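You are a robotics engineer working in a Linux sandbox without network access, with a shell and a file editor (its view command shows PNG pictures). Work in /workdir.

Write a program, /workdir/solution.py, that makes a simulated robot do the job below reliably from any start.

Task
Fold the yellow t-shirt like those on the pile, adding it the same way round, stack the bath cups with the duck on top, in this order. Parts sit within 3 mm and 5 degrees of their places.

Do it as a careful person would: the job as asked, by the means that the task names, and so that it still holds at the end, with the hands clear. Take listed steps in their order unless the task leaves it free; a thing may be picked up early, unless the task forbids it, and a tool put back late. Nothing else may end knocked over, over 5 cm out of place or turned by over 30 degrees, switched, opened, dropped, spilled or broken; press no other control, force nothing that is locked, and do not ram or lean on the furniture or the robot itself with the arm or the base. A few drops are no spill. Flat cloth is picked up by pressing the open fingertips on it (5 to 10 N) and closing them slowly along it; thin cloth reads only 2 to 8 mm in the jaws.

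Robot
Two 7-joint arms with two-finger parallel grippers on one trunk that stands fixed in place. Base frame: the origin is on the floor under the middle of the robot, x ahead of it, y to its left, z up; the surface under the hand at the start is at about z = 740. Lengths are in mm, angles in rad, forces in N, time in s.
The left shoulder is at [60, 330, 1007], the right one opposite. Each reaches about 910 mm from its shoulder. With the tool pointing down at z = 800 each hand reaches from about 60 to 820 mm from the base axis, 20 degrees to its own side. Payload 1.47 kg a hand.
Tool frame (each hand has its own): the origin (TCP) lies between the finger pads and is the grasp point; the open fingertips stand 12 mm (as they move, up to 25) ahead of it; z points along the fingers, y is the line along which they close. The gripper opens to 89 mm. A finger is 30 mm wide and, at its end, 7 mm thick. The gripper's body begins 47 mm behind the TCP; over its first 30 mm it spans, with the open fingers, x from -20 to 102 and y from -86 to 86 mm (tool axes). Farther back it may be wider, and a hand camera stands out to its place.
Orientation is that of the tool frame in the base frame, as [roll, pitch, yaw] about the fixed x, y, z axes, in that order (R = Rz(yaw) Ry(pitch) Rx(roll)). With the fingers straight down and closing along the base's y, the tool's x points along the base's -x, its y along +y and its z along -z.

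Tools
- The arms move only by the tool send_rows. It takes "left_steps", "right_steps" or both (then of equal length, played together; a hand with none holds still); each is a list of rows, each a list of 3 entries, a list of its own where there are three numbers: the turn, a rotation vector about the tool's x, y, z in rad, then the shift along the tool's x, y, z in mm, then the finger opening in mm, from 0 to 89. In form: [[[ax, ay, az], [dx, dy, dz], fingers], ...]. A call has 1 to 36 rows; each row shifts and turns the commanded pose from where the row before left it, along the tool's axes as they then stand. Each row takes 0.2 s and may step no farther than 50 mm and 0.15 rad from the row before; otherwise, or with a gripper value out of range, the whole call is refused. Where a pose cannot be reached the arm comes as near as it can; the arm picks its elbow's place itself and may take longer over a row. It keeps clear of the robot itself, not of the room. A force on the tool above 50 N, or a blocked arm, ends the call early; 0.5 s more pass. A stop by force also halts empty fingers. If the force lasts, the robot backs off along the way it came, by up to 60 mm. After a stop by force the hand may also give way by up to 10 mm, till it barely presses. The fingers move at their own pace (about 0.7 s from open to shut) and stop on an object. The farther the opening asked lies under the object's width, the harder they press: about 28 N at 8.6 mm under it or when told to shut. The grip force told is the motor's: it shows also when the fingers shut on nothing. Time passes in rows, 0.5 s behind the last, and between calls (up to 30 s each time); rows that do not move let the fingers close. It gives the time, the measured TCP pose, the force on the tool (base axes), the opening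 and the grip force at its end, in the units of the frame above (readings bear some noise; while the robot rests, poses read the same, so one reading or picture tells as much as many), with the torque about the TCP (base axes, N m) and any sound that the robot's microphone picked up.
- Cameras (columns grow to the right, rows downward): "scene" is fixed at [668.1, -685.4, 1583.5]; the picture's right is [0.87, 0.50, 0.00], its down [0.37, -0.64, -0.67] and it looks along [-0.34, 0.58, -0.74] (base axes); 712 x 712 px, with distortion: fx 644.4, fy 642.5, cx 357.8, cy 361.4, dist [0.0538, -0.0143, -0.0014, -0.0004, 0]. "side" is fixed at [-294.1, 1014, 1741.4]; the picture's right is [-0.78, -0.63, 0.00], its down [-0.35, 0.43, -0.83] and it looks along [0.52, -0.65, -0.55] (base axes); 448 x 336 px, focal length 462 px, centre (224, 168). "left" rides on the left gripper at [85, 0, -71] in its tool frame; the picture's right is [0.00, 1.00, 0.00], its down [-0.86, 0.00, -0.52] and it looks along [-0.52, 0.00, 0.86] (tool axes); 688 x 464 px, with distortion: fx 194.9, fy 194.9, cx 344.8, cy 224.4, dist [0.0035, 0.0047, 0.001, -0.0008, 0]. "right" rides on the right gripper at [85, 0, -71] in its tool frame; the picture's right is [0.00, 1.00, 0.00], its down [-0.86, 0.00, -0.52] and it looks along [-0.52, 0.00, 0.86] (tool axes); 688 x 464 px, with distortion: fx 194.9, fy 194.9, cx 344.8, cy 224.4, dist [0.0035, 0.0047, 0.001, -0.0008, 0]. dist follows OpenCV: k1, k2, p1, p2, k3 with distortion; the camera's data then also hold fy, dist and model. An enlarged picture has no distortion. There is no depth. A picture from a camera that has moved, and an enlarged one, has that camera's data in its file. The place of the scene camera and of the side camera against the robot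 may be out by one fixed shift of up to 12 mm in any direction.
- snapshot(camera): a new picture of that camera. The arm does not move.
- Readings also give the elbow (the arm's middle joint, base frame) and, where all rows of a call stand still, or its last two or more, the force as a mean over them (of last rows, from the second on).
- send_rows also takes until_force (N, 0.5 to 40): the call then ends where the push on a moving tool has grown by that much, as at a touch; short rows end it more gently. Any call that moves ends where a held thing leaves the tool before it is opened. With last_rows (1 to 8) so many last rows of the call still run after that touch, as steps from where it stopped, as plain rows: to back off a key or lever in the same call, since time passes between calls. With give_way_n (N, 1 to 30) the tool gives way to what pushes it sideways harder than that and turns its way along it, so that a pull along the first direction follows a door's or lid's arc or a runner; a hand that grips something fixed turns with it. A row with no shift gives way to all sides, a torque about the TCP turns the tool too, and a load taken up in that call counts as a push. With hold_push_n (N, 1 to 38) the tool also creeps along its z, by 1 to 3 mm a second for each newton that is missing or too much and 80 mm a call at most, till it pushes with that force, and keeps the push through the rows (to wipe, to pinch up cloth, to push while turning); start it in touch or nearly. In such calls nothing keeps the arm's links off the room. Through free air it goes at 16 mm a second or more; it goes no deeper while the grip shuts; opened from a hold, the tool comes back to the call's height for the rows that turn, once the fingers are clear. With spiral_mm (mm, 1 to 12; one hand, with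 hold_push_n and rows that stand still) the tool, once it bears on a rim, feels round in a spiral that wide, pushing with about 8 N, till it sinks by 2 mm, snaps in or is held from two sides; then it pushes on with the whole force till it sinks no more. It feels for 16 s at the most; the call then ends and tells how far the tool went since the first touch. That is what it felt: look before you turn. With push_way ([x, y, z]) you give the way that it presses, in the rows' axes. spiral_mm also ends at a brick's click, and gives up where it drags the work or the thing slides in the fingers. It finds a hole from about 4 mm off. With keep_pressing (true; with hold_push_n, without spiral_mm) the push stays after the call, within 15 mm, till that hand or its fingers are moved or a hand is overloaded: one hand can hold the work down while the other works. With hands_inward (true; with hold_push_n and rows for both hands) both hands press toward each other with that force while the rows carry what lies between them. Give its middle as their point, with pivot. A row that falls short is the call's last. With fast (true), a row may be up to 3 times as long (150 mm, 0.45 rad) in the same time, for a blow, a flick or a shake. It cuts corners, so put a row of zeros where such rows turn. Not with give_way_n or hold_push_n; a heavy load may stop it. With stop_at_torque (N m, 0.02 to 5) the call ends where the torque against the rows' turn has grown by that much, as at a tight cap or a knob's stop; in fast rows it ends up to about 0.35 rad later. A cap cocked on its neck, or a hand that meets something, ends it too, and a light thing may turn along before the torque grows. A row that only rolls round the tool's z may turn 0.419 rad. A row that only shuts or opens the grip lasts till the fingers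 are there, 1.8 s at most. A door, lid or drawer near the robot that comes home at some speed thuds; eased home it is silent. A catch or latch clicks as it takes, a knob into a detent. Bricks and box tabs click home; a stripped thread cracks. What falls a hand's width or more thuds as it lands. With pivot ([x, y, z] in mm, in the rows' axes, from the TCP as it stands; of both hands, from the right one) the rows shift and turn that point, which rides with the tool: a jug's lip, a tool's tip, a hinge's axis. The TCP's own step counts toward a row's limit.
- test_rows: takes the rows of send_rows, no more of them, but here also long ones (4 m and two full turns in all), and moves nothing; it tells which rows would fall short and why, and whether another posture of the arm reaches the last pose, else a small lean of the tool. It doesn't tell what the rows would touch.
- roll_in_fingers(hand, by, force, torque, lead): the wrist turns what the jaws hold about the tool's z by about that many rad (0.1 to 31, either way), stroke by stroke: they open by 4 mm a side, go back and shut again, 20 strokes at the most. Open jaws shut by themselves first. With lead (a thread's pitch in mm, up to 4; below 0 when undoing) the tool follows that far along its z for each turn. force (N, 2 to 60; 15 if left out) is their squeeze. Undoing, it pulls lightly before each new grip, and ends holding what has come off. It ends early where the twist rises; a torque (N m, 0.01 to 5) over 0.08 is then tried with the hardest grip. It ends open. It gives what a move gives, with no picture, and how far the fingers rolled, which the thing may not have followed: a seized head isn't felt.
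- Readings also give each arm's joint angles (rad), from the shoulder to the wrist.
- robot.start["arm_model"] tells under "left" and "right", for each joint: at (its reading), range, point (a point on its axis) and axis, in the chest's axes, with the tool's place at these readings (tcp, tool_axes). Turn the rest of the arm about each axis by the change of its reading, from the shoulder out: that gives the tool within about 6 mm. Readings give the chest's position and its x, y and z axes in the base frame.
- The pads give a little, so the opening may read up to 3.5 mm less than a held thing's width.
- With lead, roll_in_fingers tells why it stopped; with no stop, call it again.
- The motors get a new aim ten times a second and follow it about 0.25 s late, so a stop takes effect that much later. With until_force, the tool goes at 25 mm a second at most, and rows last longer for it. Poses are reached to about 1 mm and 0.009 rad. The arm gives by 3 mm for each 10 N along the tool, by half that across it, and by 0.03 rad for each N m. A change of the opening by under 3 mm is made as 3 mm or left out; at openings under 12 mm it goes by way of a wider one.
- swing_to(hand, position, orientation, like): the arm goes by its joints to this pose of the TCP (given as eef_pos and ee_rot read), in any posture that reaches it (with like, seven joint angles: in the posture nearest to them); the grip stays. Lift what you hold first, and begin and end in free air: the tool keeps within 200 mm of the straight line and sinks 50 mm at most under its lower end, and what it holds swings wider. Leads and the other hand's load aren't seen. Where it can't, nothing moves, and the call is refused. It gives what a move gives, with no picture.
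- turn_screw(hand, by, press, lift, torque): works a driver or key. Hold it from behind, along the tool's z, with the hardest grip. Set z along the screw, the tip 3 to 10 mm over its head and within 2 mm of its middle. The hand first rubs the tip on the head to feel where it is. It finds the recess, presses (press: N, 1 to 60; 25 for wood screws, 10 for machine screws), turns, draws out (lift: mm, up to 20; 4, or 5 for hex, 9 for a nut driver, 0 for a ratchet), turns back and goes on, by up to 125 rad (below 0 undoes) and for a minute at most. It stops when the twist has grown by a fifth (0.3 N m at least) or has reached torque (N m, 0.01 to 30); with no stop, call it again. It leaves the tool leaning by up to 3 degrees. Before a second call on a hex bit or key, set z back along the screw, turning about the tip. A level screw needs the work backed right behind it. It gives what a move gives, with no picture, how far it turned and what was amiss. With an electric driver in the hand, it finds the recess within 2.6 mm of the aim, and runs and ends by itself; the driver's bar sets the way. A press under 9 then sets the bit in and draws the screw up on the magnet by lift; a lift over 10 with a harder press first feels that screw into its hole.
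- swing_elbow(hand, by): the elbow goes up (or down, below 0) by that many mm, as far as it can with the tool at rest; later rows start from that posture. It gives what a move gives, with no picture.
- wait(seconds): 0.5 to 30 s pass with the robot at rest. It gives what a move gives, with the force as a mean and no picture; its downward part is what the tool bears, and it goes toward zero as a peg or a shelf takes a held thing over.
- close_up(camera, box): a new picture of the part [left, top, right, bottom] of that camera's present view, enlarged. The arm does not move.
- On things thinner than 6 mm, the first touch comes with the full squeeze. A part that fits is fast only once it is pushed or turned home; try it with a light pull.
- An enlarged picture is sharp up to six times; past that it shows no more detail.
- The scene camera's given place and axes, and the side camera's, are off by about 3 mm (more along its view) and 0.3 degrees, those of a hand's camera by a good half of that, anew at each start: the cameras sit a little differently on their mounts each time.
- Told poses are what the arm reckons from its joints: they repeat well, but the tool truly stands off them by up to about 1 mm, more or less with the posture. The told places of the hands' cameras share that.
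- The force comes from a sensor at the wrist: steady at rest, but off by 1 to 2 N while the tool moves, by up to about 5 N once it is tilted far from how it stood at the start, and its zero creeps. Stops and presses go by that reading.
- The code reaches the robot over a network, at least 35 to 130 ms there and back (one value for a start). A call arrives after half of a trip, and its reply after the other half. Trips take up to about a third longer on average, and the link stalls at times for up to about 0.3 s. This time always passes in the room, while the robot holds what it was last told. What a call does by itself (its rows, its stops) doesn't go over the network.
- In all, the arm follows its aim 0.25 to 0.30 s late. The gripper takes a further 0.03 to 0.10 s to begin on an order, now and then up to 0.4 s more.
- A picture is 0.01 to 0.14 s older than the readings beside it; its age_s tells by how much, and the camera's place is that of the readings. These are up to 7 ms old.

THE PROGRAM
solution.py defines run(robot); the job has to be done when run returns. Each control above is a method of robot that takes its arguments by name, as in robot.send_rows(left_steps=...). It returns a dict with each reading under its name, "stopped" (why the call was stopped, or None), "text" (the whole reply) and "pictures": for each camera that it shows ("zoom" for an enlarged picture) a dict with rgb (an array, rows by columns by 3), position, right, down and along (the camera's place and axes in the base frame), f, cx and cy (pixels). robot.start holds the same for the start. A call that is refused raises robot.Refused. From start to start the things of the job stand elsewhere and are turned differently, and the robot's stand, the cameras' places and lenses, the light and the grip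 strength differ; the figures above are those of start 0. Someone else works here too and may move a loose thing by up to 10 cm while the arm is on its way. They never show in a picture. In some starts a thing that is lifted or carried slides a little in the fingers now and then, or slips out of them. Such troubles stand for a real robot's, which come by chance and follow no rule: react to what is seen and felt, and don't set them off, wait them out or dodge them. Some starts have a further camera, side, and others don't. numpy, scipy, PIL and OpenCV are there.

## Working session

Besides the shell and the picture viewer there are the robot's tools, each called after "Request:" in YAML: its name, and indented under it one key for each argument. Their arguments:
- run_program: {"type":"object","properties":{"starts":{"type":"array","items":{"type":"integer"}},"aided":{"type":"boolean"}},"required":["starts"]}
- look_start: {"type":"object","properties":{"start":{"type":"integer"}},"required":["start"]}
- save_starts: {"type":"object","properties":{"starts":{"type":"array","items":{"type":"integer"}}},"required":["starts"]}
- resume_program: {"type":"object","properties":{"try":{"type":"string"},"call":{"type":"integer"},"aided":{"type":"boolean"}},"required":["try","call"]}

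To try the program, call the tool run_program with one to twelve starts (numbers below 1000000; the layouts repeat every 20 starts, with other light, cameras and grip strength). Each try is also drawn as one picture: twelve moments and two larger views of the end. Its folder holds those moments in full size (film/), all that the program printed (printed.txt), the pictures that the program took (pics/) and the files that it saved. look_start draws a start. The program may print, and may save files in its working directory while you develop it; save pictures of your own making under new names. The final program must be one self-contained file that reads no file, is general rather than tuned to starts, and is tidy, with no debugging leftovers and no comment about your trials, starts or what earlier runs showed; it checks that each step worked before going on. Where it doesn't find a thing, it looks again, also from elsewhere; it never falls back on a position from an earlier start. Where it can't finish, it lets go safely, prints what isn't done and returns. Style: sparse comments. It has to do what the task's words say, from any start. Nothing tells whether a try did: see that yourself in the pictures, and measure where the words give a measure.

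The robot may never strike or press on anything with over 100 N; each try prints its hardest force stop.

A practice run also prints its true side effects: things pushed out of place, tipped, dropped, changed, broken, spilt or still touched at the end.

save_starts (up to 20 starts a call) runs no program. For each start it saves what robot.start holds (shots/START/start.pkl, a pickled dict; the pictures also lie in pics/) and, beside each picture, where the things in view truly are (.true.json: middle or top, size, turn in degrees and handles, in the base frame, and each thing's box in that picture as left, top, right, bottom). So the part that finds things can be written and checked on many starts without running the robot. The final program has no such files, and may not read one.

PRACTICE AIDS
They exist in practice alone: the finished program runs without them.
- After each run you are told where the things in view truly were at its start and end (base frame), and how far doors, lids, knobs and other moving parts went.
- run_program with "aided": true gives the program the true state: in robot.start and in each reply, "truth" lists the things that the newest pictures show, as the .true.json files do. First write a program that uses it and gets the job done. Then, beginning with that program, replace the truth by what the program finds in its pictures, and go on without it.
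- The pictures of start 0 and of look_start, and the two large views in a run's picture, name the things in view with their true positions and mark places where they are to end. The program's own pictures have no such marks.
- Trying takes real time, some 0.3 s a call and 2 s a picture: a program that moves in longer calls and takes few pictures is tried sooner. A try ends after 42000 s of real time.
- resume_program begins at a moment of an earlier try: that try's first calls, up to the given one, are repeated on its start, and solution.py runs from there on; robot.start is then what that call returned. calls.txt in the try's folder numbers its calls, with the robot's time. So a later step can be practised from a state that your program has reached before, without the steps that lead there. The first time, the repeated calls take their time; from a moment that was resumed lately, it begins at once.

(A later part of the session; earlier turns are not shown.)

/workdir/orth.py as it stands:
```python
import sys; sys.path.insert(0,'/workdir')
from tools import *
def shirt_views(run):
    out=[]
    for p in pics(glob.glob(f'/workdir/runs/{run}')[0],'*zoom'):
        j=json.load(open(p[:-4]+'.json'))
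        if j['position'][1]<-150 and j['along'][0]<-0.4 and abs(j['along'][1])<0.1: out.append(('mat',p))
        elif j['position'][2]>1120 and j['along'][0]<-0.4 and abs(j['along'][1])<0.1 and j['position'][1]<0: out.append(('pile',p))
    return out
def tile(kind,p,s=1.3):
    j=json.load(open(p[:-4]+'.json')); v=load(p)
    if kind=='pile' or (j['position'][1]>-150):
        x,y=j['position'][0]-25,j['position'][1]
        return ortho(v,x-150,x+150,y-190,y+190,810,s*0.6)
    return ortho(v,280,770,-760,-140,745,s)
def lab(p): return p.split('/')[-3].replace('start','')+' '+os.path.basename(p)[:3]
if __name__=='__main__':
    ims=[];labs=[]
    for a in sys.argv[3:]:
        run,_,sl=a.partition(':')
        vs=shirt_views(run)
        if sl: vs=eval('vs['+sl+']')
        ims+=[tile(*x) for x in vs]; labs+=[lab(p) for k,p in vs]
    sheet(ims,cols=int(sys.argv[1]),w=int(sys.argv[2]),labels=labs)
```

```bash
cd /workdir && sed -n 1021,1482p solution.py
```

```text
                "right": to(at(middle + aside, z), limited("right", middle + aside, yaw, 2.5), -(0.2 + lean) * u, gap)}

    def measure(self, z, size, slack):
        """The folded shirt on the mat, from straight above."""
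        cloth = Cloth(self.inspect(self.survey().middle, (170, 230), TABLE), z, ((270, -742), (800, -40)))
        box = Box(cloth.edge, self.lie.p[2], 1)
        if (abs(box.size - size) > slack).any() or cloth.area < 0.8 * box.size.prod():
            raise Spoilt("a fold has gone wrong")
        return cloth, box

    def pinch_end(self, cloth, box, inset, gap):
        """Takes the end away from the collar in both hands; returns the point between them and their stagger."""
        edge = box.frame.local(cloth.edge)
        sides = np.percentile(across(edge, box.size[1] / 2 - 30, 8), (5, 95))
        self.half = np.clip(np.ptp(sides) / 2 - 21, 48, 59)
        ends = [across(edge[:, ::-1], sides.mean() + s * self.half, 12).max() for s in (-1, 1)]
        middle, stagger = box.frame(sides.mean(), np.mean(ends) - inset), np.clip((ends[1] - ends[0]) / 2, -9, 9)
        self.arms.move(self.pair(middle, TABLE + 150, box.angle, stagger, gap, 30))
        self.pinch(self.pair(middle, TABLE, box.angle, stagger, gap), 5)
        return middle, stagger

    def halve(self):
        A = self.arms
        cloth, box = self.measure(TABLE + 8, (161, 345), (20, 22))
        angle, length = box.angle, box.size[1]
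        F = Frame(box.frame(0, -length / 2), box.frame.v)
        drag = 100
        while (np.linalg.norm(F(-55, drag + 12) - SHOULDER["left"]) > 815
               and self.pile.gap(F(np.linspace(-85, 85, 9), np.full(9, drag + 205))).min() > 0):
            drag += 5
        hem, stagger = self.pinch_end(cloth, box, 11, 30)
        self.carry(self.pair(hem, TABLE + 50, angle, stagger), self.pair(F(0, length + 10), TABLE + 110, angle, stagger),
                   self.pair(F(0, 267 + drag), TABLE + 155, angle, stagger))
        cloth = Cloth(A.look("left"), TABLE + 8)
        end = F.local(cloth.edge)
        collar = end[:, 1].min()
        aside = np.mean(np.percentile(across(end, collar + 60, 20), (5, 95)))
        if abs(collar - drag) > 60 or abs(aside) > 30:
            collar, aside = drag, 0
        self.carry(*(self.pair(F(aside, collar + v), TABLE + z, angle, share * stagger)
                     for v, z, share in ((162, 158, 0), (97, 134, -0.5), (44, 102, -1), (4, 60, -1))))
        A.grip(20, *HANDS)
        A.move(self.pair(F(aside, collar - 5), TABLE + 120, angle, -stagger), self.pair(F(aside, collar + 150), TABLE + 150, angle))

    def transfer(self):
        """Lifts the packet by its fold and lays it on the pile from the collar's side."""
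        self.find_pile()
        cloth, box = self.measure(TABLE + 15, (160, 182), (21, 22))
        A, P = self.arms, self.pile.frame
        fold, _ = self.pinch_end(cloth, box, 13, 46)
        self.lays += 1
        legs = [self.pair(fold - v * box.frame.v, TABLE + z, box.angle) for v, z in ((25, 90), (90, 160), (110, 215))]
        angle = wrap(self.pile.angle - math.pi)
        start, end = fold - 110 * box.frame.v, P(0, -105)
        turned = wrap(angle - box.angle)
        legs += [self.pair(start + t * (end - start), 1005, box.angle + t * turned) for t in (0.1, 0.4, 0.7, 1)]
        self.carry(*legs)
        self.carry(*(self.pair(P(0, v), z, angle) for v, z in ((-105, 950), (-50, 927), (16, 870), (50, 816))))
        A.grip(24, *HANDS)
        A.move(self.pair(P(0, 65), 830, angle), self.pair(P(0, 65), 920, angle))

    def on_pile(self):
        return Cloth(self.over_pile(), PILE_TOP + 10, (self.pile.middle - 200, self.pile.middle + 200))

    def check_neat(self, lenience):
        """Compares the shirt on the pile with the one under it."""
        cloth, P = self.on_pile(), self.pile.frame
        if not cloth.shows_print:
            raise Spoilt("the shirt does not lie face up on the pile")
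        edge, box = P.local(cloth.edge), Box(cloth.edge, self.pile.angle, 8)
        low, high = edge.min(0) + FOLDED / 2, edge.max(0) - FOLDED / 2
        bare = cloth.plan.patch(cloth.plan.pink()).sum() * 4.0
        if abs(np.r_[low, high, high - low]).max() > 21 + lenience or bare > 6000:
            raise Spoilt("the shirt does not match the pile's edges")
        out = max((abs(box.frame.local(cloth.edge)) - box.size / 2).max(), box.bulge(cloth.edge))
        collar = cloth.collar(P)[0] - P.local(box.middle)[0]
        motif = P.local(cloth.plan.points(cloth.motif).mean(0)) - self.pile.motif - (P.local(box.middle)[0], low[1] - 5)
        if out > 12 + lenience or cloth.area < 0.92 * box.size.prod():
            raise Spoilt("the shirt is not square")
        if abs(collar) > 19 + lenience or (abs(motif) > np.add((26, 15), lenience)).any():
            raise Spoilt("the collar is not in the middle")
        return box

    def smooth(self):
        A = self.arms
        box = self.check_neat(12)
        for u, v in ((-25, 58), (25, 58), (25, 12), (-25, 12), (-25, -35), (25, -35)):
            xy = box.frame(u, v)
            yaw = easy_yaw("right", xy, box.angle)
            A.go("right", to(at(xy, PILE_TOP + 65), yaw, (0, 0), 50), to(at(xy, PILE_TOP + 35)))
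            A.go("right", to(at(xy, PILE_TOP - 5)), until_force=8)
            A.go("right", to(at(xy, PILE_TOP + 65)))
        self.check_neat(min(3, self.lays - 1))

    def fold(self):
        steps = [self.flatten, lambda: self.fold_side(1), lambda: self.fold_side(-1), self.halve, self.transfer, self.smooth]
        done, missed = 0, None
        while done < len(steps):
            try:
                steps[done]()
                done += 1
            except Trouble as trouble:
                if done == 0 or self.arms.state["t"] > SHIRT_SECONDS:
                    raise
                self.let_go()
                done, missed = (0, None) if isinstance(trouble, Spoilt) or missed == done else (done, done)


TOY_AREA = np.array([(300, -110), (860, 300)])
STRAY_AREA = np.array([(290, -115), (880, 440)])
BORDER = np.array([(x, 488, TABLE + z) for x in range(280, 900, 25) for z in (20, 60, 105)])
LOOKOUTS = [pose((560, 200, 1000), 1.5 * math.pi, (0, -0.3), 89), pose((640, 130, 1040), math.pi, (0, 0), 89),
            pose((470, 60, 1010), 0.5 * math.pi, (0, 0.2), 89), pose((400, 200, 1000), 1.25 * math.pi, (0.3, -0.3), 89)]
LEFT_POSTURE = [0, 0.2, 0, 1.8, 0, 1.2, 0]
HOLD = 8.0
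LEANS = (-0.55, 1.0)
CAMERA_BIAS = 0.7


def hand_clearance(points, s):
    """The least distance from points to the hand, taken as a few boxes behind its fingertips."""
    half = s[6] / 2
    boxes = np.array([((-15, -half - 12, -35), (15, half + 12, 0)), ((-18, -half - 30, -72), (18, half + 30, -35)),
                      ((-22, -57 - half * 0.66, -110), (22, 57 + half * 0.66, -72)), ((0, -30, -140), (108, 30, -68)),
                      ((-64, -45, -340), (64, 45, -102))])
    local = ((points - s[:3]) @ frame(s[3], s[4:6]))[:, None]
    out = np.maximum(boxes[:, 0] - local, local - boxes[:, 1])
    return (np.linalg.norm(np.maximum(out, 0), axis=-1) + np.minimum(out.max(-1), 0)).min()


def around(middle, yaw, lean, gap=KEEP):
    """The pose with that point between the pads, leaning about the line along which they close."""
    s = pose(middle, yaw, -lean * heading(yaw), gap)
    s[:3] += (MIDDLE - HOLD) * frame(yaw, s[4:6])[:, 2]
    s[2] = max(s[2], TABLE + 3 + 15 * abs(math.sin(lean)))
    return s


def lean_of(s):
    return -s[4:6] @ heading(s[3])


class Stacker:
    """Stacks the cups by size on the largest, with the duck on top."""

    def __init__(self, arms, pile):
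        self.arms, self.pile = arms, pile
        self.cast, self.places, self.level = 0, {}, 1
        self.tower = self.crown = self.axis = None
        self.taken_from = None
        self.random = np.random.default_rng(2)

    def top(self):
        return TABLE + PITCH * self.level + 3

    def go(self, *poses):
        A = self.arms
        A.go("left", *poses)
        if A.state["stopped"] or not A.arrived:
            raise Trouble("the left hand did not get there: %s" % (A.state["stopped"] or "out of reach"))

    def travel(self, goal):
        here = self.arms.tip("left")
        z = max(PILE_TOP + 75, self.top() + 55)
        self.go(to(at(here, max(z, here[2]))), higher(goal, max(0, z - goal[2])), goal)

    def straighten(self):
        """Swings the arm back to its usual posture if its elbow or wrist has wandered."""
        A = self.arms
        joints = A.state["left_joint angles"]
        if abs(joints[2]) > 1.2 or abs(joints[4]) > 0.6 or joints[5] < 0.2:
            A.go("left", to(at(A.tip("left"), 1050)))
            A.swing("left", np.array([520, 280, 1050]), 0, LEFT_POSTURE)

    def carry(self, toy, goal):
        """Takes the held toy low over the table for as far as there is room, and rises only then."""
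        tall = np.vstack([self.pile.solid(), self.tower_points(), BORDER])
        way = np.linspace(self.arms.pose("left"), np.r_[goal[:6], self.arms.jaws["left"]], 30)
        way[:, 2] = max(way[0, 2], TABLE + 62)
        way[:, 6] = 2 * toy.radius
        free = [hand_clearance(tall, s) > 12 and np.linalg.norm(tall[:, :2] - s[:2], axis=1).min() > toy.radius + 18 for s in way]
        way[:, 6] = KEEP
        end = max(0, np.argmin(free + [False]) - 1)
        z = max(way[0, 2], goal[2]) if all(free) else max(self.top() + 28, goal[2])
        if self.pile.gap(way[end:]).min() < 50:
            z = max(z, PILE_TOP + 75)
        self.go(way[0], way[end], higher(way[end], z - way[0, 2]), higher(goal, z - goal[2]), goal)

    def spot(self, view, toy, z, area=TOY_AREA, margin=12):
        """How fully a disc of the toy's colour shows at that height, and where."""
        plan = Plan(view, *area, z, 2.0)
        seen = coloured(view, toy, self.cast) & ~silhouette(view, self.pile.solid(margin))
        disc = cv2.getStructuringElement(cv2.MORPH_ELLIPSE, (int(toy.radius + 3) | 1,) * 2).astype(np.float32)
        share = cv2.filter2D(view.sample(plan.grid, seen.astype(np.float32)), -1, disc / disc.sum(), borderType=cv2.BORDER_CONSTANT)
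        share = cv2.GaussianBlur(share, (0, 0), 2)
        return share.max(), plan.points(share > share.max() - 0.04).mean(0)

    def survey(self, first):
        """Finds the tower and the loose toys, looking from one place after another."""
        places, strays, standing = {}, [], []
        under, wanted = TOYS[self.level - 1:self.level + 1]
        self.straighten()
        for i in range(len(LOOKOUTS)):
            self.travel(LOOKOUTS[(first + i) % len(LOOKOUTS)])
            view = self.arms.look("left", square(STRAY_AREA.mean(0), np.ptp(STRAY_AREA, axis=0) / 2, TABLE))
            wood = view.sample(Plan(view, (330, 60), (800, 260), TABLE, 10).grid, chroma(view)).reshape(-1, 2)
            self.cast = np.median(wood[wood.any(1)], 0) - WOOD
            for k, toy in enumerate(TOYS):
                share, xy = self.spot(view, toy, TABLE + 17 + PITCH * k * (k < self.level))
                if share > 0.42 and k >= self.level - 1:
                    places.setdefault(toy, xy)
                if share > 0.42 and k < self.level and self.level > 1 and np.linalg.norm(xy - self.tower) < 24:
                    standing.append(k + 1)
            strays.append(self.spot(view, wanted, TABLE + 17, STRAY_AREA, -4))
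            if len(places) == len(TOYS) - self.level + 1 and (self.level == 1 or self.level in standing):
                break
        if standing and max(standing) < self.level:
            self.level = max(standing)
            return self.survey(first)
        share, xy = best_of(strays)
        if share > 0.25:
            places.setdefault(wanted, xy)
        for toy in (under, wanted):
            if toy not in places:
                raise Trouble("the %s is not in view" % toy.name)
        seen, self.places = places.pop(under), places
        if self.tower is None or np.linalg.norm(seen - self.tower) > 24:
            self.tower = seen

    def tower_points(self):
        return np.vstack([circle(cup.radius, TABLE + PITCH * i + z, 16) + at(self.tower, 0)
                          for i, cup in enumerate(CUPS[:self.level]) for z in (15, 33)])

    def obstacles(self, toy, margin=12, tower=True):
        others = [circle(t.radius + (6 if t is DUCK else 2), TABLE + z, 16) + at(xy, 0)
                  for t, xy in self.places.items() if t is not toy for z in (15, t.height)]
        return np.vstack([self.pile.solid(margin), BORDER, *others, *([self.tower_points()] if tower else [])])

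    def grasp(self, toy, foot, luck, facing=None, most=0.65, wider=0):
        """The pose for taking the toy that keeps best clear of everything else."""
        for margin in (12, 0):
            points, found = self.obstacles(toy, margin, foot[2] < TABLE + 15), []
            for off in np.arange(-2.5, 2.51, 0.125):
                yaw = comfortable("left", foot) + off
                askew = 0 if facing is None else abs(wrap(yaw - facing, math.pi))
                for lean in (0, 0.15, 0.3, 0.45, 0.6, 0.8, -0.15, -0.3):
                    s = pose(foot + HOLD * UP, yaw, -lean * heading(yaw), 2 * toy.radius + 16 + 10 * askew + wider)
                    if askew < most and np.allclose(within_reach("left", s), s) and (room := hand_clearance(points, s)) > -3:
                        found.append((min(room, 15) - 9 * abs(lean) - 0.8 * abs(off) - 14 * askew + luck * self.random.random(), s))
            if found:
                return best_of(found)[1]
        raise Trouble("there is no room to take the %s" % toy.name)

    def free_place(self, toy):
        """The place on the table and the yaw at which the hand has most room to lean both ways."""
        points = self.obstacles(toy)

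        def room(place):
            gaps = [hand_clearance(points, around(at(place[0], TABLE + MIDDLE), place[1], lean, 2 * toy.radius + 24)) for lean in LEANS]
            return min(*gaps, np.linalg.norm(points[:, :2] - place[0], axis=1).min() - toy.radius - 15)

        return max(((SHOULDER["left"] + far * heading(a), a + math.pi + off)
                    for far in (450, 495, 540) for a in np.arange(-0.75, -0.17, 0.04) for off in (0, -0.5, 0.5)), key=room)

    def measure(self, toy, foot, held=False, span=14):
        """The middle of the toy's underside near that place, and the duck's heading or a held cup's tilt."""
        A = self.arms
        for wider in (0, 13):
            view = A.look("left", np.vstack([circle(toy.radius + 14 + wider, z) + foot for z in (-5, toy.height + 3)]))
            if toy is DUCK:
                found, angle, roll, match = fit_duck(view, self.cast, foot, held)
                fits = match > 0.72 and not roll
            else:
                found, angle, match = fit_cup(view, toy, foot, (10 if held else span) + wider, A.rot("left")[:, 1] if held else None)
                fits = match > 1.8
            if fits:
                return found, angle
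        raise Trouble("the %s is not as expected" % toy.name)

    def holding(self):
        return self.arms.state["left_grasp_force"] > 3 and self.arms.opening("left") > 20

    def check_hold(self, toy, slack=4.5):
        if not self.holding() or abs(self.arms.opening("left") - 2 * toy.radius - 1) > slack:
            raise Trouble("the %s is not in the fingers" % toy.name)

    def take(self, toy, s, slack=4.5):
        A = self.arms
        A.go("left", s, until_force=5)
        if A.state["stopped"]:
            raise Trouble("something is under the fingers")
        A.grip(2 * toy.radius - 6 if slack < 5 else 22, "left", rows=2)
        self.taken_from = A.pose("left")
        self.check_hold(toy, slack)

    def lie_of(self, toy, luck):
        """The middle, heading and roll of a toy that may have fallen over."""
        xy = self.places[toy]
        self.travel(higher(self.grasp(toy, at(xy, TABLE), luck), 65))
        view = self.arms.look("left", np.vstack([circle(toy.radius + 35, z) + at(xy, TABLE) for z in (-5, 2 * toy.radius + 3)]))
        foot = at(self.spot(view, toy, TABLE + 20, (xy - 55, xy + 55), -4)[1], TABLE)
        if toy is DUCK:
            foot, angle, roll, match = fit_duck(view, self.cast, foot)
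            middle = foot + MIDDLE * UP
        else:
            found, _, match = fit_cup(view, toy, foot, 14)
            middle, angle, roll, match = (found + MIDDLE * UP, 0, 0, match) if match > 1.95 else fit_fallen_cup(view, toy, foot)
        if match < (0.7 if toy is DUCK else 1.45):
            raise Trouble("the %s is not as expected" % toy.name)
        return middle, angle, wrap(roll)

    def set_upright(self, toy, luck):
        for _ in range(4):
            middle, angle, roll = self.lie_of(toy, luck)
            self.places[toy] = middle[:2]
            if abs(roll) < 0.35:
                return
            self.turn_over(toy, luck, middle, angle, roll)
        raise Trouble("the %s does not stand up" % toy.name)

    def turn_over(self, toy, luck, middle, angle, roll):
        """Takes a fallen toy to a free place and stands it up there, a quarter turn with each new grip."""
        A = self.arms
        facing = angle + math.pi / 2 if abs(roll) < 2.85 else None
        s = self.grasp(toy, at(middle, TABLE), luck, facing, math.pi, 16 if toy is DUCK else 2)
        lean, along, gap = lean_of(s), math.sin(angle - s[3]), min(s[6] + 6, 89)
        self.travel(around(middle + 55 * UP, s[3], lean, s[6]))
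        self.take(toy, around(middle, s[3], lean), 30)
        if facing is None or abs(along) > 0.8:
            turns, lean = divmod(lean - roll * math.copysign(1, along) - LEANS[0], math.pi / 2)
            turns, lean = int(turns), lean + LEANS[0]
        else:
            turns = 0
        xy, yaw = self.free_place(toy)
        rest = [at(xy, TABLE + (toy.radius if k % 2 else MIDDLE)) for k in range(abs(turns), -1, -1)]
        self.carry(toy, around(rest[0] + 45 * UP, yaw, lean))
        for here, then in zip(rest, rest[1:] + [None]):
            A.go("left", around(here, yaw, lean), until_force=4)
            A.grip(gap, "left", rows=2)
            self.taken_from = None
            if then is not None:
                first, lean = LEANS[::np.sign(turns)]
                self.go(around(here + 3 * UP, yaw, first))
                self.take(toy, around(here, yaw, first), 30)
                self.go(around(here + 25 * UP, yaw, first), around(then + 25 * UP, yaw, lean))
        self.go(higher(A.pose("left"), 60))
        self.places[toy] = xy
        self.straighten()

    def pick(self, toy, foot, luck):
        level = foot[2]
        s = self.grasp(toy, foot, luck)
        self.travel(higher(s, toy.height + 20))
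        foot, angle = self.measure(toy, foot)
        if toy is DUCK:
            s = self.grasp(toy, at(foot, level), luck, angle)
            self.travel(higher(s, toy.height + 20))
            foot, angle = self.measure(toy, foot)
        self.go(to(at(foot, level + toy.height + 8)))
        self.take(toy, to(at(foot, level + max(HOLD, 3 + 15 * abs(math.sin(lean_of(s)))))))

    def place(self, toy):
        """Sets the held toy on the tower; returns where it is if it does not sit right."""
        A, under = self.arms, CUPS[self.level - 1]
        yaw = comfortable("left", self.tower) - 0.5
        hover = to(at(self.tower + 64 * heading(yaw), self.top() + 28), yaw, -lean_of(A.pose("left")) * heading(yaw))
        for offsets in ([(0, 0), (1.3, 0), (-1.3, 0)], [(0, 0), (0, 1.3), (0, -1.3)], [(0, 0), (2.2, 0), (-2.2, 0)]):
            self.carry(toy, hover)
            self.check_hold(toy)
            base, _ = self.measure(under, at(self.tower, self.top() - 33))
            self.tower, error = base[:2], base[2] - (self.top() - 33)
            if abs(error) > 12:
                raise Trouble("the tower is not as it was")
            foot, angle = self.measure(toy, A.tip("left") + (error - HOLD) * UP, held=True)
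            if toy is not DUCK and abs(angle) > 0.07:
                raise Trouble("the %s has turned in the fingers" % toy.name)
            if self.level == 1:
                self.axis = self.tower
            elif np.linalg.norm(self.tower - self.crown) > 2.2:
                self.axis = self.axis + self.tower - self.crown
            self.crown = self.tower
            seat = base + (33 if toy is DUCK else PITCH) * UP
            back = self.axis - self.tower
            back = unit(back) * min(np.linalg.norm(back), 1.5 if toy is DUCK else 0.8)
            goal = A.tip("left") + seat - foot + at(back - CAMERA_BIAS * heading(yaw), 0)
            for offset in offsets:
                aim = goal + at(Frame((0, 0), heading(yaw))(*offset[::-1]), 0)
                A.go("left", to(at(aim, max(A.tip("left")[2], aim[2] + 8))), to(aim + 8 * UP), speed=30)
                self.check_hold(toy)
                A.go("left", to(aim - (7 if toy is DUCK else 4) * UP), until_force=4, speed=3)
                self.check_hold(toy)
                if A.tip("left")[2] < goal[2] + (1.3 if toy is not DUCK else 5):
                    return self.release(toy, seat)
                A.go("left", to(A.tip("left") + 8 * UP))
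        raise Trouble("the %s does not go on" % toy.name)

    def release(self, toy, seat):
        A = self.arms
        A.grip(2 * toy.radius + 18, "left", rows=2)
        self.taken_from = None
        A.go("left", to(A.tip("left") + (toy.height + 20) * UP), speed=30)
        foot, _ = self.measure(toy, seat, span=7)
        if np.linalg.norm((foot - seat)[:2]) > 2.5 or foot[2] - seat[2] > 1.6:
            return at(foot, self.top() - (0 if toy is DUCK else 3))
        self.crown = foot[:2]
        return None

    def let_go(self):
        """Puts a held toy back on the table, and opens the hand."""
        A, toy, s = self.arms, TOYS[self.level], self.taken_from
        if s is not None and self.holding():
            if s[2] > TABLE + 30:
                xy, yaw = self.free_place(toy)
                s = around(at(xy, TABLE + MIDDLE), yaw, lean_of(s))
            with suppress(Trouble):
                if np.linalg.norm(A.tip("left") - s[:3]) > 5:
                    self.carry(toy, higher(s, 45))
                A.go("left", to(s[:3] - 3 * UP), until_force=4)
        self.taken_from = None
        A.grip(min(89, max(A.jaws["left"], A.opening("left") + 16)), "left", rows=2)

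    def build(self):
        astray, misses, reason = None, 0, None
        for _ in range(30):
            try:
                if astray is None:
                    self.survey(misses // 2)
                    if reason:
                        self.set_upright(TOYS[self.level], 2.0 * misses)
                toy = TOYS[self.level]
                self.pick(toy, at(self.places[toy], TABLE) if astray is None else astray, 2.0 * misses)
                astray = self.place(toy)
                reason = None if astray is None else "it does not sit right"
            except Trouble as trouble:
                astray, reason = None, str(trouble)
                self.let_go()
            self.level, misses = (self.level, misses + 1) if reason else (self.level + 1, 0)
            if self.level == len(TOYS):
                return
            if misses > 8:
                break
        raise Trouble("the %s is not on the tower (%s)" % (TOYS[self.level].name, reason))


def stand_clear(arms):
    arms.move(arms.raised(1040))
    arms.move({"left": to((360, 260, 1060), lean=(0, 0)), "right": to(REST["right"], lean=(0, 0))})


def run(robot):
    arms = Arms(robot)
    worker = folder = Folder(arms)
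    undone = "the shirt is not folded on the pile and the cups are not stacked"
    try:
        folder.fold()
        arms.go("right", to(REST["right"], math.pi))
        worker, undone = Stacker(arms, folder.pile), "the cups and the duck are not all stacked"
        worker.build()
    except (Trouble, ValueError, robot.Refused) as trouble:
        print("Not done: %s: %s" % (undone, trouble))
        worker.let_go()
    stand_clear(arms)
```

Request:
run_program:
  starts: [61,62,63,64,65,66,67,68]

```text
start 61: the program ran to its end; ended at 845 s after 412 calls; force stops 0; side effects: none; picture: runs/039_start61/film.png
truly, at the start (base frame, mm): yellow t-shirt middle [412.0, -392.0, 773.0], its own corners (two of the hem, then the upper outer ends) [[467.0, -362.0, 742.0], [420.0, -375.0, 742.0], [335.0, -342.0, 744.0], [445.0, -494.0, 741.0]], the middle of its top edge [334.0, -435.0, 750.0], 24% lying open; orange bath cup middle [372.0, 194.0, 756.0], turned 104.0 degrees; green bath cup middle [765.0, 19.0, 756.0], turned 73.0 degrees; teal bath cup middle [551.0, 220.0, 756.0], turned 121.0 degrees; blue bath cup middle [417.0, 119.0, 756.0], turned 86.0 degrees; purple bath cup middle [690.0, 151.0, 756.0], turned 95.0 degrees; toy duck middle [459.0, 225.0, 760.0], turned -58.0 degrees; red bath cup middle [500.0, 130.0, 756.0], turned 90.0 degrees; folded pink t-shirt middle [585.0, -51.0, 790.0], turned -88.0 degrees; folded cream t-shirt middle [589.0, -56.0, 770.0], turned -87.0 degrees; folded blue t-shirt middle [594.0, -52.0, 750.0], turned -89.0 degrees; red square bottle middle [485.0, 525.0, 792.0], turned -87.0 degrees; blue square bottle middle [575.0, 525.0, 792.0], turned -84.0 degrees
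truly, at the end (base frame, mm): yellow t-shirt middle [574.0, -43.0, 811.0], its own corners (two of the hem, then the upper outer ends) [[661.0, -13.0, 806.0], [667.0, -74.0, 818.0], [585.0, 5.0, 814.0], [582.0, -62.0, 809.0]], the middle of its top edge [658.0, -25.0, 814.0], 27% lying open; orange bath cup middle [501.0, 130.0, 786.0], turned 75.0 degrees; green bath cup middle [500.0, 130.0, 816.0], turned 58.0 degrees; teal bath cup middle [500.0, 131.0, 846.0], turned 59.0 degrees; blue bath cup middle [500.0, 131.0, 876.0], turned -167.0 degrees; purple bath cup middle [500.0, 131.0, 906.0], turned 57.0 degrees; toy duck middle [500.0, 131.0, 943.0], turned -154.0 degrees; red bath cup middle [500.0, 130.0, 756.0], turned 90.0 degrees; red square bottle middle [485.0, 525.0, 792.0], turned -87.0 degrees

start 62: the program ran to its end; ended at 457 s after 236 calls; force stops 0; side effects: none; picture: runs/039_start62/film.png
truly, at the start (base frame, mm): yellow t-shirt middle [416.0, -413.0, 762.0], its own corners (two of the hem, then the upper outer ends) [[443.0, -366.0, 742.0], [473.0, -426.0, 742.0], [445.0, -461.0, 741.0], [350.0, -334.0, 741.0]], the middle of its top edge [423.0, -442.0, 770.0], 28% lying open; orange bath cup middle [366.0, 196.0, 756.0], turned 90.0 degrees; green bath cup middle [710.0, 124.0, 756.0], turned 62.0 degrees; teal bath cup middle [582.0, 116.0, 756.0], turned 69.0 degrees; blue bath cup middle [384.0, 113.0, 756.0], turned 103.0 degrees; purple bath cup middle [748.0, 238.0, 756.0], turned 107.0 degrees; toy duck middle [571.0, 234.0, 760.0], turned -64.0 degrees; pump spout middle [484.0, 685.0, 751.0], turned 10.0 degrees; pump spout middle [488.0, 603.0, 751.0], turned 25.0 degrees; red square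 bottle middle [485.0, 525.0, 792.0], turned -87.0 degrees; pump spout middle [478.0, 768.0, 751.0], turned -15.0 degrees; blue square bottle middle [575.0, 525.0, 792.0], turned -84.0 degrees; bottle caddy middle [590.0, 710.0, 757.0], turned -90.0 degrees; folded pink t-shirt middle [483.0, -39.0, 790.0], turned -81.0 degrees; folded cream t-shirt middle [488.0, -41.0, 770.0], turned -80.0 degrees; screw collar middle [474.0, 848.0, 748.0], turned 90.0 degrees
truly, at the end (base frame, mm): yellow t-shirt middle [473.0, -34.0, 812.0], its own corners (two of the hem, then the upper outer ends) [[561.0, 21.0, 809.0], [542.0, -80.0, 804.0], [483.0, 9.0, 816.0], [475.0, -62.0, 805.0]], the middle of its top edge [564.0, -19.0, 805.0], 29% lying open; orange bath cup middle [500.0, 131.0, 786.0], turned 68.0 degrees; green bath cup middle [500.0, 132.0, 816.0], turned 25.0 degrees; teal bath cup middle [501.0, 132.0, 846.0], turned -11.0 degrees; blue bath cup middle [501.0, 131.0, 876.0], turned -15.0 degrees; purple bath cup middle [501.0, 131.0, 906.0], turned 55.0 degrees; toy duck middle [501.0, 131.0, 943.0], turned -141.0 degrees; red bath cup middle [500.0, 130.0, 756.0], turned 90.0 degrees; red square bottle middle [485.0, 525.0, 792.0], turned -87.0 degrees; folded pink t-shirt middle [483.0, -39.0, 790.0], turned -81.0 degrees

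start 63: the program ran to its end; ended at 897 s after 439 calls; force stops 0; side effects: none; picture: runs/039_start63/film.png
truly, at the start (base frame, mm): yellow t-shirt middle [412.0, -392.0, 773.0], its own corners (two of the hem, then the upper outer ends) [[467.0, -362.0, 742.0], [420.0, -375.0, 742.0], [335.0, -342.0, 744.0], [445.0, -494.0, 741.0]], the middle of its top edge [334.0, -435.0, 750.0], 24% lying open; orange bath cup middle [359.0, 221.0, 756.0], turned 93.0 degrees; green bath cup middle [628.0, 88.0, 756.0], turned 115.0 degrees; teal bath cup middle [581.0, 168.0, 756.0], turned 91.0 degrees; blue bath cup middle [407.0, 0.0, 756.0], turned 62.0 degrees; purple bath cup middle [688.0, 217.0, 756.0], turned 122.0 degrees; toy duck middle [465.0, 208.0, 760.0], turned -59.0 degrees; red bath cup middle [500.0, 130.0, 756.0], turned 90.0 degrees; folded pink t-shirt middle [580.0, -60.0, 790.0], turned -100.0 degrees; folded cream t-shirt middle [580.0, -75.0, 770.0], turned -99.0 degrees; folded blue t-shirt middle [586.0, -71.0, 750.0], turned -102.0 degrees
truly, at the end (base frame, mm): yellow t-shirt middle [563.0, -55.0, 812.0], its own corners (two of the hem, then the upper outer ends) [[656.0, -40.0, 803.0], [621.0, -113.0, 803.0], [584.0, -30.0, 815.0], [564.0, -77.0, 808.0]], the middle of its top edge [654.0, -59.0, 815.0], 28% lying open; orange bath cup middle [500.0, 130.0, 786.0], turned 96.0 degrees; green bath cup middle [500.0, 130.0, 816.0], turned -1.0 degrees; teal bath cup middle [500.0, 131.0, 846.0], turned 56.0 degrees; blue bath cup middle [500.0, 130.0, 876.0], turned 151.0 degrees; purple bath cup middle [500.0, 130.0, 906.0], turned 76.0 degrees; toy duck middle [499.0, 132.0, 943.0], turned 27.0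 degrees; red bath cup middle [500.0, 130.0, 756.0], turned 90.0 degrees; red square bottle middle [485.0, 525.0, 792.0], turned -87.0 degrees

start 64: the program ran to its end; ended at 470 s after 259 calls; force stops 0; side effects: none; picture: runs/039_start64/film.png
truly, at the start (base frame, mm): yellow t-shirt middle [416.0, -413.0, 762.0], its own corners (two of the hem, then the upper outer ends) [[443.0, -366.0, 742.0], [473.0, -426.0, 742.0], [445.0, -461.0, 741.0], [350.0, -334.0, 741.0]], the middle of its top edge [423.0, -442.0, 770.0], 28% lying open; orange bath cup middle [377.0, 214.0, 756.0], turned 86.0 degrees; green bath cup middle [702.0, 131.0, 756.0], turned 101.0 degrees; teal bath cup middle [588.0, 145.0, 756.0], turned 63.0 degrees; blue bath cup middle [388.0, 123.0, 756.0], turned 73.0 degrees; purple bath cup middle [635.0, 222.0, 756.0], turned 109.0 degrees; toy duck middle [561.0, 224.0, 760.0], turned -44.0 degrees; red bath cup middle [500.0, 130.0, 756.0], turned 90.0 degrees; folded pink t-shirt middle [507.0, -43.0, 790.0], turned -103.0 degrees; folded cream t-shirt middle [506.0, -59.0, 770.0], turned -102.0 degrees; folded blue t-shirt middle [513.0, -55.0, 750.0], turned -104.0 degrees; red square bottle middle [485.0, 525.0, 792.0], turned -87.0 degrees
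truly, at the end (base frame, mm): yellow t-shirt middle [492.0, -37.0, 812.0], its own corners (two of the hem, then the upper outer ends) [[592.0, -11.0, 805.0], [564.0, -96.0, 810.0], [517.0, -6.0, 819.0], [481.0, -60.0, 809.0]], the middle of its top edge [575.0, -69.0, 815.0], 28% lying open; orange bath cup middle [500.0, 130.0, 786.0], turned 49.0 degrees; green bath cup middle [501.0, 130.0, 816.0], turned 66.0 degrees; teal bath cup middle [500.0, 130.0, 846.0], turned 44.0 degrees; blue bath cup middle [501.0, 131.0, 876.0], turned -75.0 degrees; purple bath cup middle [500.0, 131.0, 906.0], turned 66.0 degrees; toy duck middle [501.0, 130.0, 943.0], turned -142.0 degrees; red bath cup middle [500.0, 130.0, 756.0], turned 90.0 degrees; red square bottle middle [485.0, 525.0, 792.0], turned -87.0 degrees; folded pink t-shirt middle [507.0, -43.0, 790.0], turned -103.0 degrees

start 65: the program ran to its end; ended at 591 s after 282 calls; force stops 0; side effects: none; picture: runs/039_start65/film.png
truly, at the start (base frame, mm): yellow t-shirt middle [424.0, -397.0, 762.0], its own corners (two of the hem, then the upper outer ends) [[397.0, -444.0, 742.0], [367.0, -384.0, 742.0], [395.0, -349.0, 741.0], [491.0, -475.0, 741.0]], the middle of its top edge [417.0, -368.0, 770.0], 28% lying open; orange bath cup middle [377.0, 227.0, 756.0], turned 95.0 degrees; green bath cup middle [631.0, 156.0, 756.0], turned 115.0 degrees; teal bath cup middle [535.0, 222.0, 756.0], turned 95.0 degrees; blue bath cup middle [409.0, 121.0, 756.0], turned 70.0 degrees; purple bath cup middle [738.0, 130.0, 756.0], turned 113.0 degrees; toy duck middle [464.0, 231.0, 760.0], turned -61.0 degrees; red bath cup middle [500.0, 130.0, 756.0], turned 90.0 degrees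; folded pink t-shirt middle [608.0, -113.0, 790.0], turned -109.0 degrees; folded cream t-shirt middle [607.0, -129.0, 770.0], turned -108.0 degrees; folded blue t-shirt middle [614.0, -125.0, 750.0], turned -110.0 degrees; red square bottle middle [485.0, 525.0, 792.0], turned -87.0 degrees; blue square bottle middle [575.0, 525.0, 792.0], turned -84.0 degrees
truly, at the end (base frame, mm): yellow t-shirt middle [601.0, -108.0, 812.0], its own corners (two of the hem, then the upper outer ends) [[707.0, -93.0, 820.0], [670.0, -178.0, 807.0], [625.0, -73.0, 814.0], [599.0, -134.0, 806.0]], the middle of its top edge [677.0, -131.0, 814.0], 28% lying open; orange bath cup middle [500.0, 130.0, 786.0], turned 60.0 degrees; green bath cup middle [500.0, 130.0, 816.0], turned 76.0 degrees; teal bath cup middle [499.0, 131.0, 846.0], turned 19.0 degrees; blue bath cup middle [499.0, 132.0, 876.0], turned 71.0 degrees; purple bath cup middle [499.0, 132.0, 906.0], turned 76.0 degrees; toy duck middle [501.0, 130.0, 943.0], turned -150.0 degrees; red bath cup middle [500.0, 130.0, 756.0], turned 90.0 degrees; red square bottle middle [485.0, 525.0, 792.0], turned -87.0 degrees

start 66: the program ran to its end; ended at 866 s after 445 calls; force stops 0; side effects: none; picture: runs/039_start66/film.png
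truly, at the start (base frame, mm): yellow t-shirt middle [424.0, -397.0, 762.0], its own corners (two of the hem, then the upper outer ends) [[397.0, -444.0, 742.0], [367.0, -384.0, 742.0], [395.0, -349.0, 741.0], [491.0, -475.0, 741.0]], the middle of its top edge [417.0, -368.0, 770.0], 28% lying open; orange bath cup middle [362.0, 220.0, 756.0], turned 88.0 degrees; green bath cup middle [649.0, 159.0, 756.0], turned 100.0 degrees; teal bath cup middle [578.0, 204.0, 756.0], turned 92.0 degrees; blue bath cup middle [401.0, 141.0, 756.0], turned 75.0 degrees; purple bath cup middle [756.0, 105.0, 756.0], turned 80.0 degrees; toy duck middle [441.0, 224.0, 760.0], turned -63.0 degrees; red bath cup middle [500.0, 130.0, 756.0], turned 90.0 degrees; folded pink t-shirt middle [468.0, -34.0, 790.0], turned -72.0 degrees; folded cream t-shirt middle [472.0, -36.0, 770.0], turned -71.0 degrees; folded blue t-shirt middle [476.0, -28.0, 750.0], turned -74.0 degrees; red square bottle middle [485.0, 525.0, 792.0], turned -87.0 degrees
truly, at the end (base frame, mm): yellow t-shirt middle [456.0, -32.0, 812.0], its own corners (two of the hem, then the upper outer ends) [[538.0, 20.0, 808.0], [545.0, -31.0, 814.0], [453.0, 20.0, 813.0], [461.0, -65.0, 813.0]], the middle of its top edge [530.0, 1.0, 820.0], 26% lying open; orange bath cup middle [500.0, 130.0, 786.0], turned 54.0 degrees; green bath cup middle [500.0, 130.0, 816.0], turned -43.0 degrees; teal bath cup middle [500.0, 130.0, 846.0], turned 47.0 degrees; blue bath cup middle [500.0, 131.0, 876.0], turned -27.0 degrees; purple bath cup middle [500.0, 131.0, 906.0], turned 45.0 degrees; toy duck middle [500.0, 131.0, 943.0], turned -143.0 degrees; red bath cup middle [500.0, 130.0, 756.0], turned 90.0 degrees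; red square bottle middle [485.0, 525.0, 792.0], turned -87.0 degrees; folded pink t-shirt middle [468.0, -34.0, 790.0], turned -72.0 degrees; folded cream t-shirt middle [472.0, -36.0, 770.0], turned -71.0 degrees

start 67: the program ran to its end; ended at 502 s after 262 calls; force stops 0; side effects: none; picture: runs/039_start67/film.png
truly, at the start (base frame, mm): yellow t-shirt middle [416.0, -413.0, 762.0], its own corners (two of the hem, then the upper outer ends) [[443.0, -366.0, 742.0], [473.0, -426.0, 742.0], [445.0, -461.0, 741.0], [350.0, -334.0, 741.0]], the middle of its top edge [423.0, -442.0, 770.0], 28% lying open; orange bath cup middle [362.0, 230.0, 756.0], turned 77.0 degrees; green bath cup middle [700.0, 58.0, 756.0], turned 116.0 degrees; teal bath cup middle [660.0, 145.0, 756.0], turned 56.0 degrees; blue bath cup middle [400.0, 130.0, 756.0], turned 122.0 degrees; purple bath cup middle [762.0, 142.0, 756.0], turned 81.0 degrees; toy duck middle [507.0, 231.0, 760.0], turned -73.0 degrees; red bath cup middle [500.0, 130.0, 756.0], turned 90.0 degrees; folded pink t-shirt middle [507.0, -108.0, 790.0], turned -98.0 degrees; folded cream t-shirt middle [508.0, -121.0, 770.0], turned -97.0 degrees; folded blue t-shirt middle [514.0, -117.0, 750.0], turned -100.0 degrees
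truly, at the end (base frame, mm): yellow t-shirt middle [497.0, -103.0, 812.0], its own corners (two of the hem, then the upper outer ends) [[598.0, -79.0, 812.0], [576.0, -184.0, 807.0], [521.0, -62.0, 815.0], [474.0, -135.0, 808.0]], the middle of its top edge [576.0, -120.0, 814.0], 27% lying open; orange bath cup middle [500.0, 130.0, 786.0], turned 46.0 degrees; green bath cup middle [500.0, 130.0, 816.0], turned 85.0 degrees; teal bath cup middle [500.0, 130.0, 846.0], turned 20.0 degrees; blue bath cup middle [500.0, 130.0, 876.0], turned 127.0 degrees; purple bath cup middle [500.0, 131.0, 906.0], turned 43.0 degrees; toy duck middle [499.0, 131.0, 943.0], turned -142.0 degrees; red bath cup middle [500.0, 130.0, 756.0], turned 90.0 degrees; red square bottle middle [485.0, 525.0, 792.0], turned -87.0 degrees

start 68: the program ran to its end; ended at 523 s after 257 calls; force stops 0; side effects: none; picture: runs/039_start68/film.png
truly, at the start (base frame, mm): yellow t-shirt middle [428.0, -417.0, 773.0], its own corners (two of the hem, then the upper outer ends) [[373.0, -448.0, 742.0], [420.0, -435.0, 742.0], [505.0, -468.0, 744.0], [396.0, -316.0, 741.0]], the middle of its top edge [506.0, -375.0, 750.0], 24% lying open; orange bath cup middle [371.0, 202.0, 756.0], turned 109.0 degrees; green bath cup middle [692.0, 129.0, 756.0], turned 59.0 degrees; teal bath cup middle [538.0, 202.0, 756.0], turned 91.0 degrees; blue bath cup middle [355.0, 70.0, 756.0], turned 123.0 degrees; purple bath cup middle [603.0, 135.0, 756.0], turned 67.0 degrees; toy duck middle [457.0, 217.0, 760.0], turned -61.0 degrees; red square bottle middle [485.0, 525.0, 792.0], turned -87.0 degrees; pump spout middle [484.0, 685.0, 751.0], turned 10.0 degrees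; pump spout middle [488.0, 603.0, 751.0], turned 25.0 degrees; blue square bottle middle [575.0, 525.0, 792.0], turned -84.0 degrees; pump spout middle [478.0, 768.0, 751.0], turned -15.0 degrees; bottle caddy middle [590.0, 710.0, 757.0], turned -90.0 degrees; screw collar middle [474.0, 848.0, 748.0], turned 90.0 degrees; cream square bottle middle [665.0, 525.0, 792.0], turned -99.0 degrees; folded pink t-shirt middle [562.0, -34.0, 790.0], turned -74.0 degrees
truly, at the end (base frame, mm): yellow t-shirt middle [543.0, -39.0, 813.0], its own corners (two of the hem, then the upper outer ends) [[625.0, 14.0, 809.0], [638.0, -35.0, 805.0], [544.0, -7.0, 815.0], [557.0, -69.0, 819.0]], the middle of its top edge [620.0, -7.0, 807.0], 26% lying open; orange bath cup middle [500.0, 131.0, 786.0], turned 77.0 degrees; green bath cup middle [500.0, 130.0, 816.0], turned 17.0 degrees; teal bath cup middle [500.0, 131.0, 846.0], turned 10.0 degrees; blue bath cup middle [500.0, 131.0, 876.0], turned 127.0 degrees; purple bath cup middle [500.0, 131.0, 906.0], turned -45.0 degrees; toy duck middle [501.0, 131.0, 943.0], turned -163.0 degrees; red bath cup middle [500.0, 130.0, 756.0], turned 90.0 degrees; red square bottle middle [485.0, 525.0, 792.0], turned -87.0 degrees
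```

```bash
cd /workdir; echo ------; cat piles.py; echo ------; cat audit.py; echo ------; cat sides.py; echo -----; cat allzoom.py; ls runs | tail -3
```

```text
------
import sys; sys.path.insert(0,'/workdir')
from orth import *
exec(open('/workdir/src/see.py').read())
ims=[];labs=[]
S=1.4
for d in sorted(glob.glob('/workdir/runs/%s_*'%sys.argv[1])):
    d=os.path.basename(d)
    vs=[p for k,p in shirt_views(d)]
    pile=None
    for p in vs[::-1]:
        j=json.load(open(p[:-4]+'.json'))
        try: pile=Pile(load(p))
        except Trouble: continue
        if abs(j['position'][1]-pile.middle[1])<15: break
    m=pile.middle; v=load(vs[-1])
    c=Cloth(v,PILE_TOP+10,(m-200,m+200))
    box=Box(c.edge,pile.angle,8); e=pile.frame.local(c.edge)
    print(d,'edges',(e.min(0)+FOLDED/2).round(),(e.max(0)-FOLDED/2).round(),'size',np.ptp(box.frame.local(c.edge),axis=0).round(),'bulge',round(box.bulge(c.edge)))
    P=pile.frame; n=int(115*S); a=np.arange(-n,n)/S; g=np.stack(np.broadcast_arrays(-a[None],a[:,None]),-1)
    ims.append(v.sample(np.concatenate([P(g[...,0],g[...,1]),np.full((2*n,2*n,1),810.0)],-1)).copy()); labs.append(d[1:].replace('start',''))
    cv2.rectangle(ims[-1],(n-int(81*S),n-int(89*S)),(n+int(81*S),n+int(89*S)),(255,0,0),1)
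sheet(ims,cols=4,w=2*n,labels=labs)
------
import sys,glob,json,os,numpy as np
for d in sorted(glob.glob('/workdir/runs/%s_*'%sys.argv[1])):
    seq=''
    for f in sorted(glob.glob(d+'/pics/*zoom.json')):
        j=json.load(open(f)); p=np.array(j['position']); a=np.array(j['along'])
        if p[1]<-250 and p[2]>1150: c='s'
        elif abs(p[2]-1146)<8 and p[1]>-200 and abs(p[1]-130)>100 : c='P'
        elif p[1]<-150: c='m'
        elif p[2]>1075 and abs(p[0]-560)<15 and p[1]>250: c='|'
        elif p[2]>1070 : c='L'
        else: c='.'
        seq+=c
    print(os.path.basename(d),seq)
------
import sys; sys.path.insert(0,'/workdir')
from orth import *
exec(open('/workdir/src/see.py').read())
for d in sorted(sum([glob.glob('/workdir/runs/%s_*'%r) for r in sys.argv[1:]],[])):
    d=os.path.basename(d)
    vs=[p for k,p in shirt_views(d)]
    for p in vs[::-1]:
        j=json.load(open(p[:-4]+'.json'))
        try: pile=Pile(load(p))
        except Trouble: continue
        if abs(j['position'][1]-pile.middle[1])<15: break
    m=pile.middle
    c=Cloth(load(vs[-1]),PILE_TOP+10,(m-200,m+200))
    box=Box(c.edge,pile.angle,8); e=pile.frame.local(c.edge)
    vv=np.arange(e[:,1].min()+30,e[:,1].max()-14,4)
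    s=np.array([(-across(e,v,3).min(),across(e,v,3).max()) for v in vv])
    print(d,'over median',(s.max(0)-np.median(s,0)).round(),'step',abs(s[6:]-s[:-6]).max(0).round(),'out',(abs(box.frame.local(c.edge))-box.size/2).max().round(),'turn',round(math.degrees(wrap(box.angle-pile.angle))),'collar',(c.collar(pile.frame)-(pile.frame.local(box.middle)[0],0)).round())
    if d.endswith('57'): print(s[:,0].round())
-----
import sys; sys.path.insert(0,'/workdir')
from fitshow import *
ps=pics(glob.glob(f'/workdir/runs/{sys.argv[1]}')[0],'*zoom')
ims=[];labs=[]
for p in ps:
    v=load(p)
    ims.append(ortho(v,270,780,-760,-120,745,1.5,False)); labs.append(os.path.basename(p)[:3]+(' S' if v.origin[2]>1100 and abs(v.origin[1]+435)<30 else ''))
sheet(ims,cols=6,w=320,labels=labs)
039_start66
039_start67
039_start68
```

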